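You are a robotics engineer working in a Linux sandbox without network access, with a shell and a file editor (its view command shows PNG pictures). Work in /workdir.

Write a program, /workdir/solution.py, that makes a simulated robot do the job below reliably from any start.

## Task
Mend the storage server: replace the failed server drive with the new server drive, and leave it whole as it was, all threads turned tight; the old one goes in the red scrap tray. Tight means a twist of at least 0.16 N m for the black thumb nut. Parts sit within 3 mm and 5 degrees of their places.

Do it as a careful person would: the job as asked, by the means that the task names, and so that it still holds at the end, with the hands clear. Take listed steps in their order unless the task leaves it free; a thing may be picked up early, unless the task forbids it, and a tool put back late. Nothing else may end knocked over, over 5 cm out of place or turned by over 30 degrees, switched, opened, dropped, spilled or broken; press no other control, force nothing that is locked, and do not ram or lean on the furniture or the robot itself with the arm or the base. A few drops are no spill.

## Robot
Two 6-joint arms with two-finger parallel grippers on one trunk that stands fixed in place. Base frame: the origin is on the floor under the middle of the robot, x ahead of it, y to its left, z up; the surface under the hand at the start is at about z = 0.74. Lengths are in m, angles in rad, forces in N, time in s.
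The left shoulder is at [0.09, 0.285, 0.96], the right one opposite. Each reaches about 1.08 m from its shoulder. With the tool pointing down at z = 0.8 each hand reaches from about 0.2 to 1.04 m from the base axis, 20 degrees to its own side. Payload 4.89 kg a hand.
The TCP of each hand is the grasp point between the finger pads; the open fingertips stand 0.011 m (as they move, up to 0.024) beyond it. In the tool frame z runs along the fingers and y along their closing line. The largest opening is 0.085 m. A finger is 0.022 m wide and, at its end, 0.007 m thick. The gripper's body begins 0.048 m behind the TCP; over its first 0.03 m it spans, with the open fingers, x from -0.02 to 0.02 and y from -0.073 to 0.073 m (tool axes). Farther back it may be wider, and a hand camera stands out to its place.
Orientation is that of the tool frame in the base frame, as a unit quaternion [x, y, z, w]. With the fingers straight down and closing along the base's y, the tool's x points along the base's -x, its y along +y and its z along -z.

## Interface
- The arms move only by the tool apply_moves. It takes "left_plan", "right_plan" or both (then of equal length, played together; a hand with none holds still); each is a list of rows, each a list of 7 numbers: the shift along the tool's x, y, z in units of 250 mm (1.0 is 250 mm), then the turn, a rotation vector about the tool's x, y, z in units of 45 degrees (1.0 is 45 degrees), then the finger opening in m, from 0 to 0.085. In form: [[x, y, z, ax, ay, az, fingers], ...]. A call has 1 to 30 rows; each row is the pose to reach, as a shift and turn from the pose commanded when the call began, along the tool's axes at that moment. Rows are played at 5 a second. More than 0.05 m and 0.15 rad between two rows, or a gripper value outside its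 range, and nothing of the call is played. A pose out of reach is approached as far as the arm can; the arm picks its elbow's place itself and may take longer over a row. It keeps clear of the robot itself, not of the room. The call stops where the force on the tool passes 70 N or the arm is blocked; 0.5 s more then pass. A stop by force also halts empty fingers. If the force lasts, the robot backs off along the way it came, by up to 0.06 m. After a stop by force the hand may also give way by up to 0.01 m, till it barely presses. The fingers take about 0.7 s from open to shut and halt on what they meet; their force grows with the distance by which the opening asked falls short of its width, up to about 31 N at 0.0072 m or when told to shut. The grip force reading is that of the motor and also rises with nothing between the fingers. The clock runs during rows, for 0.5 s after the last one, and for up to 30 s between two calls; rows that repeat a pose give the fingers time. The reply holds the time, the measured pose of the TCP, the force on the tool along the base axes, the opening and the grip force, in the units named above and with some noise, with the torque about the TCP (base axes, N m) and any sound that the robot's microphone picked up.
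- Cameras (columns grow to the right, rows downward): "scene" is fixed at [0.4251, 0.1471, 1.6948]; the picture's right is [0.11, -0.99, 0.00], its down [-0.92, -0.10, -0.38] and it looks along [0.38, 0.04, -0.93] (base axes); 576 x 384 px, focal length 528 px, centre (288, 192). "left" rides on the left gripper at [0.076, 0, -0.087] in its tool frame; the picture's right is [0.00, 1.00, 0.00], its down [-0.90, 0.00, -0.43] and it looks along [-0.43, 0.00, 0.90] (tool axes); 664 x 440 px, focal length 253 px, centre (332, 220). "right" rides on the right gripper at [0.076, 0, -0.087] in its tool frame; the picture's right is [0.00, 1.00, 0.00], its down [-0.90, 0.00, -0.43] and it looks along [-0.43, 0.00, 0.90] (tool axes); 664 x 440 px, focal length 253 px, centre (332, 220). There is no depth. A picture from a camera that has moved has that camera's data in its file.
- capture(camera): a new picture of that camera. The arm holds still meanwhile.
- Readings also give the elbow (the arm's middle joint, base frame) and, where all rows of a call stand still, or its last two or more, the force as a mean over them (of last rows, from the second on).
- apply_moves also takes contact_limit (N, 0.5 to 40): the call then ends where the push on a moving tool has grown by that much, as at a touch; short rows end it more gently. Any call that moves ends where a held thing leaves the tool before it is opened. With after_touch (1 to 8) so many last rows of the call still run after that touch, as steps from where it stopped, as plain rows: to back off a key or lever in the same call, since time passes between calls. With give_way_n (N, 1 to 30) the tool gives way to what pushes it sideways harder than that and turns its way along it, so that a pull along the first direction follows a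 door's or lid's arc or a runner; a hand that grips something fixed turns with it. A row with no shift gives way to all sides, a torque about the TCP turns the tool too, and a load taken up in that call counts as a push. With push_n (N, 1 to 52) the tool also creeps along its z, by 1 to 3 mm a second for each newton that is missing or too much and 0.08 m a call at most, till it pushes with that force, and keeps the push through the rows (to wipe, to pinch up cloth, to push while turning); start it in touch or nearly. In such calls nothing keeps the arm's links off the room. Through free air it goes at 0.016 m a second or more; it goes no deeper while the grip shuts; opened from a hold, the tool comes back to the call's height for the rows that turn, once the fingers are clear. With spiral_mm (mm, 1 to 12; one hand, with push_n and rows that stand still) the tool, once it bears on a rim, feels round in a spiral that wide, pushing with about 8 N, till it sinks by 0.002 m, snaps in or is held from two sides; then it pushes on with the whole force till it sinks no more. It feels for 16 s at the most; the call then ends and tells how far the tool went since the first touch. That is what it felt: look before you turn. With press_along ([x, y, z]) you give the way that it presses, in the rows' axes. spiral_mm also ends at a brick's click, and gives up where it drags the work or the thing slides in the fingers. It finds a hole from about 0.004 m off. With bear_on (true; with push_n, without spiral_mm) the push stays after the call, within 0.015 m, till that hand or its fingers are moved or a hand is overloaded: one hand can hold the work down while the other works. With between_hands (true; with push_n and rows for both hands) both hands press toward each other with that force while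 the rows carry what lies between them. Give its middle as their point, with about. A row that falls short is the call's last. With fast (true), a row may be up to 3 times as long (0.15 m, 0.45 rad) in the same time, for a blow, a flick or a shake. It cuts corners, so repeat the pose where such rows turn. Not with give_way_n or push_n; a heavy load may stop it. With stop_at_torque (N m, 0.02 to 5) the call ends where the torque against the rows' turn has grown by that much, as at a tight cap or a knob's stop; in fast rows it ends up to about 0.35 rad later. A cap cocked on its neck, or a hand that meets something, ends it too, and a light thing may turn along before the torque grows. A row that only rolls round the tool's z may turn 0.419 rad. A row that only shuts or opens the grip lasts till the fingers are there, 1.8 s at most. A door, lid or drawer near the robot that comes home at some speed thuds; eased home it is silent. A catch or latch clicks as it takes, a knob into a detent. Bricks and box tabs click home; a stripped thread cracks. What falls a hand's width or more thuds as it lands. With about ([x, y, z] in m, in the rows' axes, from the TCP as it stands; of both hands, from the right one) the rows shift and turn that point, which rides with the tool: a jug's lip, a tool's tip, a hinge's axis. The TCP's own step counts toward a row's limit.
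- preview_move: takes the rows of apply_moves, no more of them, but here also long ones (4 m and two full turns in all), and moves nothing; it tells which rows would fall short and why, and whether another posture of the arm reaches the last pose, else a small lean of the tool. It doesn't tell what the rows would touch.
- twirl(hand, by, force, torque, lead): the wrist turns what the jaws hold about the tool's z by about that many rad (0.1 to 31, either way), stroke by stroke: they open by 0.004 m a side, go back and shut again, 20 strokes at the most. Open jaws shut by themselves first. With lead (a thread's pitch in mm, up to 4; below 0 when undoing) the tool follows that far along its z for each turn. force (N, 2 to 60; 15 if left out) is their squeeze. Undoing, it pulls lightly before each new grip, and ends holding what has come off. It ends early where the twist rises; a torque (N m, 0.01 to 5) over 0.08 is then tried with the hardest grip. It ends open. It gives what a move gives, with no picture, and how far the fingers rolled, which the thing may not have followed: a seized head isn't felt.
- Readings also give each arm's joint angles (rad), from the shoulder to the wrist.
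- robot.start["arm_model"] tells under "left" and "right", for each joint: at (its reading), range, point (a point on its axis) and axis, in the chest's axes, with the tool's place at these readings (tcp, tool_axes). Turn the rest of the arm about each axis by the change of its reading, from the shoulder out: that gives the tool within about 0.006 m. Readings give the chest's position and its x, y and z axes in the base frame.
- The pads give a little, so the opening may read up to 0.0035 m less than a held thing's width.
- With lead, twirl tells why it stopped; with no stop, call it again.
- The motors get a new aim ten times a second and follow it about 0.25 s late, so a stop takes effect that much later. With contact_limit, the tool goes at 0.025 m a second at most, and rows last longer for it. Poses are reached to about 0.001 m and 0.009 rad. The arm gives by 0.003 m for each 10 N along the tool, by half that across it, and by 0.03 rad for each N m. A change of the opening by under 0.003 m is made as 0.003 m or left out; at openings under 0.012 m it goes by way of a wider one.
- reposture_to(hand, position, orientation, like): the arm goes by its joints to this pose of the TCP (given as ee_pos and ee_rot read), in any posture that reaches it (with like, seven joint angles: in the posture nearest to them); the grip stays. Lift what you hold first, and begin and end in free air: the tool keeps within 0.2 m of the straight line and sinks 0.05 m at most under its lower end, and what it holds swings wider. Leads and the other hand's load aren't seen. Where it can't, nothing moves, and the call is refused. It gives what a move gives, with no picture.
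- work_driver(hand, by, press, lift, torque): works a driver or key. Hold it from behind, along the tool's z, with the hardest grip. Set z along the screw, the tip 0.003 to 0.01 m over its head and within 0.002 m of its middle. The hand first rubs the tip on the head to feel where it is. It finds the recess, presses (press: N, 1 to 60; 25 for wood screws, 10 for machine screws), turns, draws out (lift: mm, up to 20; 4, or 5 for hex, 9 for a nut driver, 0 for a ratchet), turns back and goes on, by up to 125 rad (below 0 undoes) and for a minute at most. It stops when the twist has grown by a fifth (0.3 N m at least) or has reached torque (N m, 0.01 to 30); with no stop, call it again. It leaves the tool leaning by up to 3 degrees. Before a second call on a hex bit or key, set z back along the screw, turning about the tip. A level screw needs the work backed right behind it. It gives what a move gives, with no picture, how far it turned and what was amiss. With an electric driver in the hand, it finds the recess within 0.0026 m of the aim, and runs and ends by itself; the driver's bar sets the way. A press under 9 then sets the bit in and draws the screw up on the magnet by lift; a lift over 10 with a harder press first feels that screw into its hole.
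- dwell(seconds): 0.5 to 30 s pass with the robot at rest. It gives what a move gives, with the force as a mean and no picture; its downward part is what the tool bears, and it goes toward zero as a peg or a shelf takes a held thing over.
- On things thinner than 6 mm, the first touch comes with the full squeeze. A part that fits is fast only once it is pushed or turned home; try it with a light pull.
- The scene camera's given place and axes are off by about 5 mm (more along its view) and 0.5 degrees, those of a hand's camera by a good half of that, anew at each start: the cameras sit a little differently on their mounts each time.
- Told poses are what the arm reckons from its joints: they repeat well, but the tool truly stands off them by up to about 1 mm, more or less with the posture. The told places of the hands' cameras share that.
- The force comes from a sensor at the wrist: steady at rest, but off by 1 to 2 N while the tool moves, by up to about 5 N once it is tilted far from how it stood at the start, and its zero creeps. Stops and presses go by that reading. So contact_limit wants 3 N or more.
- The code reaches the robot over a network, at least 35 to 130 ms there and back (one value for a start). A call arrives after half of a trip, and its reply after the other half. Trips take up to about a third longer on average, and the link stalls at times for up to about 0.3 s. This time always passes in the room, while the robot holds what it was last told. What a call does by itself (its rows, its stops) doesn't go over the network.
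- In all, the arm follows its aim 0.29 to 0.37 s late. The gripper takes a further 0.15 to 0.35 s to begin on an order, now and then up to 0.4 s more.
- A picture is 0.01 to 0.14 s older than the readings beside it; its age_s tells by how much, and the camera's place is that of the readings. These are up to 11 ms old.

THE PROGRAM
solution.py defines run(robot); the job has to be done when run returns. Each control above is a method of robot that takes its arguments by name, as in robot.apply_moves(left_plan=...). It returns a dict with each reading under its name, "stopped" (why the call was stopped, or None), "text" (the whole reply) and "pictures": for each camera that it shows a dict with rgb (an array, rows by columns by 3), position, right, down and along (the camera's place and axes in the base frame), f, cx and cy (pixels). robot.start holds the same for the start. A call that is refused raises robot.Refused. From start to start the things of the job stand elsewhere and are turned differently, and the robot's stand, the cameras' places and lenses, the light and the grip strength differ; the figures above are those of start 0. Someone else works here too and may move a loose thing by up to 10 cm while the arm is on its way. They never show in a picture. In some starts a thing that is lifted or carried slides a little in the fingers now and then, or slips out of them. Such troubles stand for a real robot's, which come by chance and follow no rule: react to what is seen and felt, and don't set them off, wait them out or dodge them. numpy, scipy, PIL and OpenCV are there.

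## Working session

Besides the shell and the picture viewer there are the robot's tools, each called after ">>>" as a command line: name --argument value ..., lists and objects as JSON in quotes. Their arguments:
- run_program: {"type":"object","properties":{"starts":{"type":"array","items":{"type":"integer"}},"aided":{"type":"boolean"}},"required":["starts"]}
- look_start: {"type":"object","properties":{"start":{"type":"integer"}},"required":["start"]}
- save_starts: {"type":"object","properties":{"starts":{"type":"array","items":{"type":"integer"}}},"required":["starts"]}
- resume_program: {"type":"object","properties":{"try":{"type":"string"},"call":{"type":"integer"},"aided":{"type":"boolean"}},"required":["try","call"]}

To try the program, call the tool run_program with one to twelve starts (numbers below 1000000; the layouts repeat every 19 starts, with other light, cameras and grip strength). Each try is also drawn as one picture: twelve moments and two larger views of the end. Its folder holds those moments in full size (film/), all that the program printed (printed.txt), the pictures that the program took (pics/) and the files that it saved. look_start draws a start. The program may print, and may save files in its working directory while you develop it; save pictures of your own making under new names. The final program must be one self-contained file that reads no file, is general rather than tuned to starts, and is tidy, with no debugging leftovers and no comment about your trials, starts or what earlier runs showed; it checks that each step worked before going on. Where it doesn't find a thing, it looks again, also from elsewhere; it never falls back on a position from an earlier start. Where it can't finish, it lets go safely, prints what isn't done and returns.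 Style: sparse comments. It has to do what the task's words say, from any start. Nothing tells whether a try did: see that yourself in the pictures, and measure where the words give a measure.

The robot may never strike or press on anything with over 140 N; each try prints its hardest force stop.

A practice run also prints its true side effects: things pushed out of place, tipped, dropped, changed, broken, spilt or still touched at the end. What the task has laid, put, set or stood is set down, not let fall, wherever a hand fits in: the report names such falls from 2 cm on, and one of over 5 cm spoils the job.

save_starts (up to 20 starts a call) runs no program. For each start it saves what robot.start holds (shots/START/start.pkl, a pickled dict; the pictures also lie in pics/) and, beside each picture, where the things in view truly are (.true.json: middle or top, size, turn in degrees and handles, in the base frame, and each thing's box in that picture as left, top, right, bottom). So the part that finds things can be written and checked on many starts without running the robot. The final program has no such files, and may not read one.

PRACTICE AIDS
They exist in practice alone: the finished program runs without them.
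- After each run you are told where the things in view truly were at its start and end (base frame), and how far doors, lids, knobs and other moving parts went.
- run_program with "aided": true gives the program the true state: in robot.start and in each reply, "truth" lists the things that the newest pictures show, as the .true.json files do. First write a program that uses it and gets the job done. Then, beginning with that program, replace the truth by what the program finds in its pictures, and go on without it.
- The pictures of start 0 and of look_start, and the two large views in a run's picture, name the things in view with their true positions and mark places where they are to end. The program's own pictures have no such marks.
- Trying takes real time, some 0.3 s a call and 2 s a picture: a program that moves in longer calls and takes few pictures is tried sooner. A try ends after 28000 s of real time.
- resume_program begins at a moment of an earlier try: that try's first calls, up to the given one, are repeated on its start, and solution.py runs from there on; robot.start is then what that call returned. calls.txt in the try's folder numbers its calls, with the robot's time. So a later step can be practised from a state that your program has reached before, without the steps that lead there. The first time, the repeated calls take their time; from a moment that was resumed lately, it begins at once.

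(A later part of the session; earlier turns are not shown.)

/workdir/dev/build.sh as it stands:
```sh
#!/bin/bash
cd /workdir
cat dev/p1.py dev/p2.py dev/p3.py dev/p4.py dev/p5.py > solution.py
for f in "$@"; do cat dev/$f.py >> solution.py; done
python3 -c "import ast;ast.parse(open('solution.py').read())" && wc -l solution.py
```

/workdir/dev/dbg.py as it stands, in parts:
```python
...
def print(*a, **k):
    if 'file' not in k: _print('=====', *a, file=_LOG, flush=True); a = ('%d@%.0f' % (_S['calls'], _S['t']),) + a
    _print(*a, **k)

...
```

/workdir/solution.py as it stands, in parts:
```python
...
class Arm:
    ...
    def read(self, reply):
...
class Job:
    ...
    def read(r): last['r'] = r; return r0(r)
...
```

```bash
cd /workdir; sed -n 1,340p dev/p5.py
```

```text
NUT_GRIP, HOOD_GRIP, DRIVE_GRIP = 0.028, 0.027, -0.004
NUT_WIDTH, HANDLE_WIDTH, DRIVE_WIDTH, DRIVE_THICKNESS = 0.0235, 0.016, 0.07, 0.0097
AJAR = 0.04
SNUG, TIGHT = 0.2, 0.3
STROKE = 5.2
FULL_TURNS = 2 * PI * THREAD / PITCH


def near(a, b, distance):
    return a is not None and gap(a, b) < distance and abs(wrap(yaw_of(a) - yaw_of(b))) < 10 * distance + 0.02


class Job:
    def __init__(self, robot):
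        self.arms = Arm(robot, 'left'), Arm(robot, 'right')
        self.server = self.spare = self.tray = self.hood = self.floor = self.bay = self.stray = None
        self.bench = BENCH
        self.nuts, self.turned, self.blocked, self.balked = {}, {}, [], []

    def use(self, arm):
        for other in self.arms:
            if other is not arm:
                other.park()
        return arm

    def nearest(self, point):
        return self.use(max(self.arms, key=lambda arm: arm.slack(tool((*point, SAFE)))))

    def holding(self):
        return next((arm for arm in self.arms if arm.load), None)

    def boxes(self, besides=None):
        """What stands on the bench, as (frame, half size, top)."""
        boxes = [(self.spare, (0.037, 0.008), SPARE_TOP), (self.spare, (0.06, 0.043), 0.008),
                 (self.tray, (0.075, 0.06), TRAY_RIM)] + [(T, NUT.half, NUT_HEIGHT) for T in self.nuts.values()]
        if self.hood is None:
            boxes += [(self.server, HOOD.half, SERVER_TOP), (self.server, HANDLE.half, SERVER_TOP + HANDLE.top)]
        else:
            boxes += [(self.server, HOOD.half, SERVER_TOP - HOOD_HEIGHT), (self.server, (0.035, 0.073), SERVER_TOP),
                      (self.hood, HOOD.half, HOOD_HEIGHT), (self.hood, HANDLE.half, HOOD_HEIGHT + HANDLE.top)]
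        return [(T, half, self.bench + top) for T, half, top in boxes + self.blocked
                if besides is None or gap(T, besides) > 0.02]

    def choose(self, grips, stations, opening=None, arms=None):
        """The arm and the first of the grips with which it gets to all stations with room to spare."""
        best = (-np.inf, None, None)
        for rank, grip in enumerate(grips):
            poses = [station @ grip for station in stations]
            room = 1.0 if opening is None else clearance(poses[0], opening, self.boxes(stations[0]))
            for arm in self.arms if arms is None else arms:
                ease = arm.ease(poses)
                merit = min(ease, room, 0.02) + 0.01 * ease - 0.0005 * rank
                if merit > best[0]:
                    best = (merit, arm, grip)
        if best[0] < -0.008:
            raise Trouble('no hand gets there')
        return best[1:]

    # Finding things

    def survey(self):
        """Finds the server, the new drive, the tray and the bare bench from high up."""
        for x, y in ((0.6, 0.2), (0.7, 0.17), (0.5, 0.25), (0.7, 0.3)):
            for arm in sorted(self.arms, key=lambda a: a.height):
                arm.travel(tool((x, y * arm.side, 1.15)))
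            views = [arm.look() for arm in self.arms]
            middle = np.array([0.72, 0, self.bench])
            servers, spares, trays = [], [], []
            for view in views:
                for _, T in search(view, HOOD_PATTERN, middle + SERVER_TOP * UP, 0.32, ALL_YAWS, 0.003, 2):
                    fitted, share = fit([view], HOOD_EDGES, T, FREE)
                    servers.append((share, frame((*fitted[:2, 3], T[2, 3]), yaw_of(fitted))))
                spares += holders(view, middle + SPARE_TOP * UP, 0.35, ALL_YAWS)
                trays += search(view, TRAY_PATTERN, middle + TRAY_RIM * UP, 0.35, ALL_YAWS, 0.004)
            for name, found, least in (('server', servers, 0.62), ('spare', spares, 0.55), ('tray', trays, 0.75)):
                score, T = max(found, key=lambda m: m[0], default=(0, None))
                known = getattr(self, name)
                if score > least:
                    setattr(self, name, T if known is None else like(T, known))
            if all(T is not None for T in (self.server, self.spare, self.tray)):
                self.floor = Floor(views, np.r_[self.server[:2, 3], self.bench])
                return
        raise Trouble('the server, the new drive or the tray is not to be seen')

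    def calibrate_camera(self, arm):
        self.use(arm)
        views = []
        for x, y, z, yaw, lean in ((-0.04, 0, 0.14, 0, 0), (0, -0.04, 0.075, -1.4, 0), (0.02, 0, 0.075, 0, 0),
                                   (0, 0.04, 0.075, 1.4, 0), (0, 0, 0.085, 0, 0.4)):
            arm.travel(tool(self.server[:3, 3] + (x, y, z), yaw, lean))
            views.append(arm.look())
        hood = calibrate(views, self.server, arm.mount, self.server[2, 3])
        if hood is None:
            self.survey()
            raise Trouble('the views of the hood disagree')
        self.server = hood
        self.bench = hood[2, 3] - SERVER_TOP

    def look_around(self, arm, see, guess):
        for x, y, yaw in ((0, 0, 0), (-0.03, 0.1, 0.5), (-0.03, -0.1, -0.5), (0.08, 0, 0), (-0.12, 0, 0)):
            arm.travel(tool((guess[0, 3] + x, guess[1, 3] + y, HIGH), yaw))
            found = see(arm.look(), guess)
            if found is not None:
                return found
        raise Trouble('it is not to be seen')

    def sight(self, arm, see, guess, stance):
        """Hovers at stance(thing) until the thing is seen where it was expected."""
        for _ in range(5):
            self.use(arm).travel(stance(guess))
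            found = see(arm.look(), guess)
            if near(found, guess, 0.01):
                return found
            guess = self.look_around(arm, see, guess) if found is None else found
        raise Trouble('it does not keep still')

    def approach(self, see, guess, plan, opening):
        """Puts open fingers round a thing. plan(thing) gives the arm and the tool's pose in the thing's frame."""
        for _ in range(5):
            arm, grip = plan(guess)
            arm.opening = opening
            hover = raised(grip, 0.035)
            found = self.sight(arm, see, guess, lambda T: T @ raised(hover, 0.005))
            if near(found, guess, 0.02):
                if arm.height > (found @ hover)[2, 3] + 0.025:
                    arm.lower(found @ hover)
                    arm.move(arm.aim)
                    guess, found = found, see(arm.look(), found)
                if near(found, guess, 0.02):
                    arm.move(arm.within(found @ hover))
                    arm.lower(found @ grip)
                    return arm, found
            guess = guess if found is None else found
        raise Trouble('it does not keep still')

    # Places for what is taken off

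    def hood_place(self):
        yaws = yaw_of(self.server) + np.radians([0, 15, -15, 30, -30, 45, -45, 60, -60, 75, -75, 90, -90])
        for spot in self.floor.places(self.boxes(), HOOD.half, yaws, 0.03, self.server[:3, 3]):
            spot = raised(spot, HOOD_HEIGHT)
            try:
                self.hood_grip(spot, self.server)
            except Trouble:
                continue
            return spot
        raise Trouble('there is no room for the hood')

    def hood_grip(self, *stations):
        grips = [tool(UP * HOOD_GRIP, side * PI / 2, lean) for lean in (0, 0.25) for side in (-1, 1)]
        if yaw_of(self.server) < 0:
            grips = [frame(yaw=PI) @ grip for grip in grips]
        lifted = [at_height(T, CLEAR + HOOD_HEIGHT) for T in stations]
        return self.choose(grips, list(stations) + lifted, AJAR)

    def nut_place(self, arm, grip):
        """A frame on the bench where this arm, with this grip on a nut, has room."""
        boxes = self.boxes()
        if self.bay is None:
            boxes.append((self.hood_place(), HOOD.half, self.bench))
        grips = [grip, tool(grip[:3, 3] * (-1, 1, 1), 0, -lean_of(grip))]
        for spot in self.floor.places(boxes, (0, 0), [0], 0.05, arm.pose[:3, 3]):
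            for yaw in (0, 0.5, -0.5, 1.0, -1.0, 1.5, -1.5):
                poses = [spot @ frame(yaw=yaw) @ grip for grip in grips]
                if (arm.ease(poses + [at_height(poses[0], SAFE)]) > 0.02
                        and all(clearance(pose, AJAR, boxes) > 0.012 for pose in poses)):
                    return spot @ frame(yaw=yaw)
        raise Trouble('there is no room for the nut')

    def set_down(self, arm, pose, opening=AJAR):
        arm.travel(pose)
        try:
            arm.lower(raised(pose, 0.018))
            if not -0.008 < arm.touch(pose, 0.01) < 0.016:
                raise Trouble('the bench is not where it should be')
        except Trouble:
            if arm.load:
                self.blocked.append((pose, (0.02, 0.02), 0.03))
            raise
        arm.jaws(opening)

    # The nuts

    def stud_grip(self, server, stud, arms=None):
        grips = [tool((0, stud, NUT_GRIP), yaw - yaw_of(server)) for yaw in (0, 0.8, -0.8)]
        return self.choose(grips, [server, raised(server, 0.03)], arms=arms)

    def reach_stud(self, stud):
        """Puts open fingers round the nut on this stud."""
        def see(view, guess):
            server = see_server(view, guess)
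            if near(server, guess, 0.01) and stud_is_bare(view, server, stud):
                raise Lost('the nut is not on its stud', server @ frame((0, stud, 0)))
            return server
        arm, self.server = self.approach(see, self.server, lambda T: self.stud_grip(T, stud), AJAR)
        return arm

    def break_loose(self, arm):
        """One long stroke: twirl's swing back can drag the nut along, and would jam one that is still tight."""
        position, azimuth = arm.aim[:3, 3].copy(), arm.wrist(arm.aim)[1]
        arm.move(tool(position, azimuth - STROKE / 2))
        arm.jaws(SHUT)
        if abs(arm.width - NUT_WIDTH) > 0.004:
            raise Trouble('the fingers missed the nut')
        position += UP * PITCH * STROKE / (2 * PI)
        arm.move(tool(position, azimuth + STROKE / 2))
        arm.jaws(AJAR)
        arm.move(tool(position, azimuth - 0.4))

    def unscrew(self, arm):
        self.break_loose(arm)
        for _ in range(6):
            stopped, _ = arm.twirl(-31)
            if stopped:
                break
        if 'come off' not in stopped:
            raise Trouble('the nut does not come off')
        nut = frame(arm.pose[:3, 3] - NUT_GRIP * UP)
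        if abs(arm.width - NUT_WIDTH) > 0.004:
            raise Lost('the nut is not in the fingers', nut)
        arm.hold(NUT, nut)
        if arm.is_caught():
            arm.jaws(AJAR)
            raise Trouble('the nut is still on its thread')
        return arm

    def put_nut(self, arm):
        grip = righting(arm.held)
        spot = self.nut_place(arm, grip)
        self.set_down(arm, spot @ grip)
        self.stray = spot
        arm.move(raised(arm.aim, 0.04), 0.01)

    def stand_nut(self, arm, stud):
        self.put_nut(arm)
        nut = see_nut(arm.look(), self.stray)
        if nut is None:
            raise Trouble('the nut does not stand upright')
        self.nuts[stud], self.stray = nut, None

    def look_about(self, centre):
        """Views of a spot from four sides."""
        arm = self.nearest(centre)
        arm.opening = WIDE
        views = []
        for x, y, yaw in ((0, -0.05, 1.5), (-0.05, 0, 0), (0.07, 0, 0), (0, 0.05, -1.5)):
            arm.travel(tool((*centre + (x, y), SAFE), yaw))
            views.append(arm.look())
        return views

    def spot_nut(self, centre, stud):
        """A loose nut near the centre, on the bench or on the hood."""
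        views = self.look_about(centre)
        known = [*self.nuts.values(), self.server @ frame((0, -stud, 0))]
        solids = [corners(T, NUT, 0.002) for T in known] + [corners(self.server, HANDLE, 0.002)]
        found = []
        for on_hood in (True, False):
            views = [view.without(solids if on_hood else [corners(self.server, SERVER, 0.002)]) for view in views]
            for point in dark_spots(views, np.r_[centre, self.bench + SERVER_TOP * on_hood]):
                if covers(self.server, HOOD.half, point) == on_hood:
                    likeness, nut = nut_posture(views, point)
                    plain = self.floor.is_bare(point) or covers(self.server, np.add(HOOD.half, 0.06), point)
                    if likeness > (0.55 if plain else 0.72):
                        found.append((likeness - gap(nut, self.stray), nut))
        return max(found, key=lambda m: m[0], default=(0, None))[1]

    def find_nut(self, stud):
        around = place(self.server, [(-0.11, 0, 0), (0.09, 0, 0), (0, 0.16, 0), (0, -0.16, 0)])
        for centre in [self.stray[:2, 3], *around[:, :2]]:
            nut = self.spot_nut(centre, stud)
            if nut is not None and np.linalg.norm(nut[:2, 3] - centre) > 0.04:
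                nut = self.spot_nut(nut[:2, 3], stud)
            if nut is not None:
                return nut
        raise Trouble('the nut is not to be seen')

    def best_pinch(self, candidates, opening, boxes):
        """The arm and the pose, among (pose, cost), that leave room for the hand and have not failed before."""
        def merit(arm, pose, cost):
            room = min(arm.ease([pose, at_height(pose, SAFE)]), clearance(pose, opening, boxes), 0.006)
            failures = sum(alike(pose, other) for other in self.balked)
            return 500 * room - cost - 3 * failures + 0.05 * (pose[0, 2] + np.cos(yaw_of(pose)))
        return max(((arm, *c) for c in candidates for arm in self.arms), key=lambda c: merit(*c))[:2]

    def pinch_nut(self, nut):
        arm, pose = self.best_pinch(pinches(nut), AJAR, [b for b in self.boxes() if not covers(*b[:2], nut[:3, 3])])
        self.use(arm).opening = AJAR
        arm.travel(pose)
        self.balked.append(pose)
        arm.lower(raised(pose, 0.02))
        if arm.touch(pose, 0.0) > 0:
            arm.move(raised(arm.aim, 0.002))
        arm.grasp(NUT, nut, 0.021, 0.006)
        self.balked.pop()
        return arm

    def recover_nut(self, stud):
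        """Finds a nut that has got away and stands it up, by one swing of the hand after another."""
        self.nuts.pop(stud, None)
        self.turned.pop(stud, None)
        for count in range(6):
            if not self.holding():
                nut = self.find_nut(stud)
                if count and tilt_of(nut) < 0.1 and gap(nut, self.stray) < 0.02:
                    self.nuts[stud], self.stray = frame(nut[:3, 3]), None
                    return
                arm = self.pinch_nut(nut)
                if gap(nut, self.server @ frame((0, stud, 0))) < 0.005 and arm.is_caught():
                    arm.jaws(AJAR)
                    self.unscrew(self.reach_stud(stud))
            self.put_nut(self.holding())
        raise Trouble('the nut does not stand up')

    def nut_off(self, stud):
        if self.stray is not None:
            self.recover_nut(stud)
        else:
            self.stand_nut(self.holding() or self.unscrew(self.reach_stud(stud)), stud)

    def pick_nut(self, stud):
        def see(view, guess):
            nut = see_nut(view, guess)
            if nut is None:
                raise Lost('the nut is not where it was put', guess)
            return nut
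        seat = frame(place(self.server, (0, stud, 0.03)))
        grips = [tool(UP * NUT_GRIP, yaw) for yaw in (0, 0.5, -0.5, 1.0, -1.0, 1.5, -1.5)]
        arm, nut = self.approach(see, self.nuts[stud], lambda T: self.choose(grips, [T, seat], AJAR), AJAR)
        arm.grasp(NUT, nut, NUT_WIDTH)
        del self.nuts[stud]
        return arm

    def seat_nut(self, arm, stud):
        grip = self.stud_grip(self.server, stud, [arm])[1]
        self.server = self.sight(arm, see_server, self.server, lambda T: raised(T @ grip, 0.045))
        # A touch on the plain sheet beside the stud tells how deep the nut sits in the fingers.
        beside = self.server @ frame((-0.03, -0.06 * stud, 0)) @ grip
        arm.move(raised(beside, 0.03))
```

```bash
cd /workdir; sed -n 341,660p dev/p5.py
```

```text
        arm.lower(raised(beside, 0.014))
        depth = NUT_GRIP + arm.touch(beside)
        if abs(depth - NUT_GRIP) > 0.012:
            raise Trouble('the hood is not where it should be')
        arm.move(raised(arm.aim, 0.022), 0.01)
        arm.move(raised(self.server @ grip, depth - 0.006))
        view = arm.look(at_load=True)
        guess = frame(arm.pose[:3, 3] - depth * UP, yaw_of(arm.pose))
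        nut = held_nut(view, guess)
        view.mask(corners(guess, NUT, 0.003))
        server = see_server(view, self.server)
        if not near(server, self.server, 0.003):
            raise Trouble('the server has moved')
        try:
            if nut is None:
                raise Trouble('the nut sits askew in the fingers')
            arm.hold(NUT, nut)
            seat = frame(place(server, (0, stud, THREAD)), yaw_of(nut))
            if arm.seek(delivering(seat, arm.held), 0.01, 0.0013, 0.004) < -0.003:
                raise Trouble('the nut has missed the stud')
        except Trouble:
            if arm.load:
                self.stand_nut(arm, stud)
            raise
        arm.jaws(AJAR)
        arm.move(at_height(arm.aim, seat[2, 3] + NUT_GRIP))
        self.turned[stud] = 0.0
        return arm

    def nut_on(self, stud):
        if self.stray is not None:
            self.recover_nut(stud)
        if stud in self.turned:
            arm = self.reach_stud(stud)
        else:
            arm = self.seat_nut(self.holding() or self.pick_nut(stud), stud)
        stopped = ''
        while not stopped and self.turned[stud] < 1.4 * FULL_TURNS:
            stopped, rolled = arm.twirl(31, torque=SNUG)
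            self.turned[stud] += max(rolled, 1.0)
        if stopped and 'rose to the torque' not in stopped:
            raise Trouble('turning the nut was cut short')
        if not stopped or self.turned[stud] < 0.8 * FULL_TURNS:
            arm = self.unscrew(self.reach_stud(stud))
            del self.turned[stud]
            self.stand_nut(arm, stud)
            raise Trouble('the nut did not run down its thread')
        if not any('rose to the torque' in arm.twirl(1, torque=TIGHT)[0] for _ in range(3)):
            raise Trouble('the nut does not get tight')
        arm.jaws(AJAR)

    # The hood

    def see_loose_hood(self, view, guess):
        """The hood, be it on the bench, in its place or askew on the server."""
        level = frame(guess[:3, 3], yaw_of(guess))
        guesses = [guess] + [at_height(level, self.bench + z) for z in (HOOD_HEIGHT, SERVER_TOP, SERVER_TOP + 0.025)]
        guesses += [raised(self.server, -0.08) @ twist([0, 0, 0, *tilt, 0]) @ frame(0.09 * UP)
                    for tilt in ((0, 0.65), (0, -0.65), (0.55, 0), (-0.55, 0))]
        return next((hood for hood in (see_hood(view, T) for T in guesses) if hood is not None), None)

    def pick_hood(self, destination):
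        def plan(hood):
            self.hood = hood
            return self.hood_grip(hood, destination)
        guess = self.server if self.hood is None else self.hood
        if self.stray is not None:
            guess = frame((*self.stray[:2, 3], guess[2, 3]), yaw_of(self.stray))
            guess = self.look_around(self.nearest(guess[:2, 3]), self.see_loose_hood, guess)
        arm, hood = self.approach(self.see_loose_hood, guess, plan, AJAR)
        arm.grasp(HOOD, hood, HANDLE_WIDTH)
        self.stray = None
        if arm.is_caught(0.02, 12):
            arm.jaws(AJAR)
            raise Lost('the hood sticks', hood)
        return arm

    def hood_off(self):
        if not self.holding() and self.stray is None:
            self.survey()
        spot = self.hood_place()
        arm = self.holding() or self.pick_hood(spot)
        self.set_down(arm, delivering(spot, arm.held))
        self.hood = spot

    def hood_on(self):
        arm = self.holding() or self.pick_hood(self.server)
        aside = frame((-0.13, 0, 0))
        self.server = self.sight(arm, see_case, self.server, lambda T: delivering(T @ aside, arm.held))
        arm.travel(delivering(self.server, arm.held))
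        for height in (0.045, 0.02):
            hood = see_hood(arm.look(at_load=True), arm.pose @ arm.held, (0.003, 0.01, 0.01, 0.1, 0.01, 0.01))
            if hood is None:
                raise Trouble('the hood in the hand is not to be seen')
            arm.hold(HOOD, hood)
            pose = delivering(self.server, arm.held)
            arm.move(arm.within(at_height(pose, arm.height)))
            arm.lower(raised(pose, height))
            arm.align(raised(pose, height))
        if arm.seek(pose, 0.016, 0.005, 0.008) < -0.006:
            raise Trouble('the hood has missed the server')
        arm.jaws(AJAR)
        self.stray = self.server
        arm.travel(pose)
        hood = see_hood(arm.look(), self.server)
        if not near(hood, self.server, 0.004) or hood[2, 3] > self.server[2, 3] + 0.0025 or tilt_of(hood) > 0.02:
            raise Trouble('the hood is not seated')
        self.hood = self.stray = None

    # The drives

    def inspect_bays(self, bays=BAYS):
        """The colour of the strip in each bay, or None."""
        arm, grip = self.choose([tool(UP * 0.07, 0, 0.2)], [self.server])
        arm.opening = WIDE
        self.server = self.sight(arm, lambda view, T: see_case(view, T, bays), self.server, lambda T: T @ grip)
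        view = arm.look()
        return {bay: strip_colour(view, self.server @ frame((0, bay, BAY_TOP))) for bay in BAYS}

    def find_failed_drive(self):
        failed = [bay for bay, colour in self.inspect_bays().items() if colour == 'red']
        if len(failed) != 1:
            raise Trouble('no single drive is marked red')
        self.bay = failed[0]

    def other_bays(self):
        return [bay for bay in BAYS if bay != self.bay]

    def laying(self, tray, arms=None):
        """The arm, and the tool's pose when the failed drive has been laid flat in the tray."""
        grips = []
        for skew in (0, 0.12, -0.12):
            for turn, lean in ((0, 0.5), (PI, -0.5)):
                for heading in (0, PI):
                    pinch = frame((0, 0, TRAY_FLOOR - TRAY_RIM + 0.016), heading) @ frame((-0.037, 0, 0), skew)
                    grips.append(pinch @ tool((0, 0, 0), turn, lean) @ frame((0, 0, -0.009)))
        return self.choose(grips, [tray, raised(tray, 0.1)], 0.08, arms)

    def pull_drive(self):
        def plan(server):
            arms = []
            for arm in self.arms:
                try:
                    arms.append(self.laying(self.tray, [arm])[0])
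                except Trouble:
                    pass
            grips = [tool((0, self.bay, BAY_TOP + DRIVE_GRIP), side * PI / 2) for side in (-1, 1)]
            return self.choose(grips[::-1] if yaw_of(server) < 0 else grips, [server, raised(server, 0.09)], arms=arms)
        arm, self.server = self.approach(see_case, self.server, plan, WIDE)
        arm.grasp(FAILED, self.server @ frame((0, self.bay, BAY_TOP)), DRIVE_WIDTH)
        arm.move(raised(arm.aim, 0.012), 0.001)
        arm.move(raised(arm.aim, 0.065), 0.01)
        return arm

    def lay_drive(self, arm):
        """Stands the hanging drive on the tray's floor and lets it down flat about its lower end."""
        end = self.tray @ self.laying(self.tray, [arm])[1]
        ahead = end[:3, 2] * (1, 1, 0) / np.linalg.norm(end[:2, 2])
        floor = self.bench + TRAY_FLOOR
        length = DRIVE_LENGTH - 0.013
        tip = place(end, (0, 0, 0.009)) + length * ahead

        def pivoted(angle):
            pinch = tip - length * np.cos(angle) * ahead
            pinch[2] = floor + length * np.sin(angle) + 0.005 * np.cos(angle)
            return frame(pinch - place(end, (0, 0, 0.009))) @ end
        steep = PI / 2 - abs(lean_of(end))
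        arm.travel(pivoted(steep))
        arm.lower(raised(pivoted(steep), 0.025))
        if not tray_is_there(arm.look(), self.tray):
            raise Trouble('the tray has moved')
        above = arm.touch(pivoted(steep), 0.012)
        if not -0.01 < above < 0.022:
            raise Trouble('the floor of the tray is not where it should be')
        length += above / np.sin(steep)
        arm.play([pivoted(angle) for angle in np.linspace(steep, np.arcsin(0.01 / length), 24)])
        arm.jaws(0.08)

    def sight_tray(self, arm):
        self.tray = self.sight(arm, see_tray, self.tray, lambda T: tool(T[:3, 3] + (0.04, 0, 0)))

    def is_scrapped(self, arm):
        self.sight_tray(arm)
        return not tray_is_empty(arm.look(), self.tray)

    def drive_out(self):
        if self.stray is not None and not self.holding():
            if self.is_scrapped(self.laying(self.tray)[0]):
                self.stray = None
                return
            if self.inspect_bays(self.other_bays())[self.bay] != 'red':
                raise Trouble('the failed drive is lost')
        arm = self.holding() or self.pull_drive()
        self.sight_tray(arm)
        self.lay_drive(arm)
        self.stray = self.tray
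        if not self.is_scrapped(arm):
            raise Trouble('the failed drive is not seen in the tray')
        self.stray = None

    def pick_spare(self, slot):
        def plan(spare):
            self.spare = spare
            grips = [tool(UP * 0.002, 0, lean) for lean in (0.2, 0.3, 0.4, 0.5, 0.6, 0)]
            return self.choose(grips, [spare, raised(spare, 0.05), slot, raised(slot, 0.08)], 0.03)
        arm, self.spare = self.approach(see_spare, self.spare, plan, 0.03)
        arm.grasp(SPARE, self.spare, DRIVE_THICKNESS)
        self.stray = None
        arm.move(raised(arm.aim, 0.05), 0.008)
        return arm

    def measure_drive(self, arm, stance):
        """Finds how the drive hangs in the fingers, against the bench beside the server."""
        for offset in ((-0.11, 0, 0), (-0.14, 0.04, 0), (-0.08, 0.12, 0)):
            arm.travel(stance(self.server @ frame(offset)))
            drive = held_drive(arm.look(at_load=True), arm.pose @ arm.held)
            if drive is not None:
                return arm.hold(SPARE, drive)
        raise Trouble('the drive in the hand is not to be seen')

    def drive_in(self):
        slot = frame((0, self.bay, BAY_TOP))
        arm = self.holding() or self.pick_spare(self.server @ slot)

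        def over(server):
            return delivering(server @ slot, arm.held, (0, 0, -DRIVE_LENGTH))

        def see(view, guess):
            return see_case(view, guess, self.other_bays())
        self.measure_drive(arm, over)
        self.server = self.sight(arm, see, self.server, over)
        arm.move(arm.within(at_height(over(self.server), arm.height)))
        arm.move(arm.within(raised(over(self.server), 0.11)), 0.01)
        arm.lower(raised(over(self.server), 0.078))
        arm.move(arm.aim)
        server = see(arm.look(), self.server)
        if not near(server, self.server, 0.004):
            raise Trouble('the server has moved')
        self.server, pose = server, over(server)
        arm.heard = ''
        arm.seek(raised(pose, 0.03), 0.042, 0.01, 0.0)
        arm.touch(at_height(arm.aim, pose[2, 3] + 0.006), 0.0)
        for force in (20, 35):
            arm.play([arm.aim] * 15, push_n=force, press_along=[float(v) for v in -arm.pose[2, :3]])
            if 'snap' in arm.heard or abs(arm.height - pose[2, 3]) < 0.0015:
                return arm.jaws(0.02)
        raise Trouble('the drive is not home')

    def check_drives(self):
        if set(self.inspect_bays().values()) != {'green'}:
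            raise Trouble('not every bay shows a sound drive')

    # The job

    def steps(self):
        return [('finding the parts', self.survey),
                *((f'checking the {arm.hand} camera', partial(self.calibrate_camera, arm)) for arm in self.arms),
                ('finding free bench', self.survey),
                *((f'taking off nut {k}', partial(self.nut_off, stud)) for k, stud in enumerate(STUDS, 1)),
                ('taking off the hood', self.hood_off),
                ('finding the failed drive', self.find_failed_drive),
                ('scrapping the failed drive', self.drive_out),
                ('fitting the new drive', self.drive_in),
                ('checking the drives', self.check_drives),
                ('putting on the hood', self.hood_on),
                *((f'tightening nut {k}', partial(self.nut_on, stud)) for k, stud in enumerate(STUDS, 1))]

    def back_off(self):
        for arm in self.arms:
            if not arm.load and arm.opening == SHUT:
                arm.release()
            arm.rise()

    def attempt(self, name, step, tries=5):
        for _ in range(tries):
            try:
                self.back_off()
                step()
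                return True
            except Exception as trouble:
                print(f'{name}: {trouble}')
                if isinstance(trouble, Lost):
                    self.stray = trouble.where
        return False

    def put_away(self):
        arm = self.holding()
        if arm.load is NUT:
            self.put_nut(arm)
        elif arm.load is FAILED:
            self.lay_drive(arm)
        else:
            self.set_down(arm, delivering(self.hood_place() if arm.load is HOOD else self.spare, arm.held))

    def withdraw(self):
        for arm in self.arms:
            if arm.load:
                arm.touch(at_height(arm.aim, self.bench + NUT_GRIP))
                arm.release()
            arm.park()


def run(robot):
    job = Job(robot)
    steps = job.steps()
    while steps and job.attempt(*steps[0]):
        del steps[0]
    if job.holding():
        job.attempt('setting down the load', job.put_away, 1)
    job.attempt('drawing back', job.withdraw)
    print('Not done: ' + ', '.join(name for name, _ in steps) if steps else 'The server is mended.')
```

```bash
cd /workdir; dev/build.sh; cp solution.py dev/old/solution_031.py; awk 'length>120{print FILENAME": "FNR}' solution.py; grep -n "open(\|pickle\|truth\|import " solution.py
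python3 - <<'E'
import ast,re
src=open('/workdir/solution.py').read()
t=ast.parse(src)
names=set()
for n in ast.walk(t):
    if isinstance(n,(ast.FunctionDef,ast.ClassDef)): names.add(n.name)
for n in t.body:
    if isinstance(n,ast.Assign):
        for x in ast.walk(n.targets[0]):
            if isinstance(x,ast.Name): names.add(x.id)
for k in sorted(names):
    if len(re.findall(r'\b'+k+r'\b',src))<2: print('unused',k)
E
```

```text
1545 solution.py
2:import copy
3:from collections import namedtuple
4:from functools import partial
5:from itertools import product
7:import cv2
8:import numpy as np
9:from scipy.optimize import least_squares
10:from scipy.spatial.transform import Rotation
```

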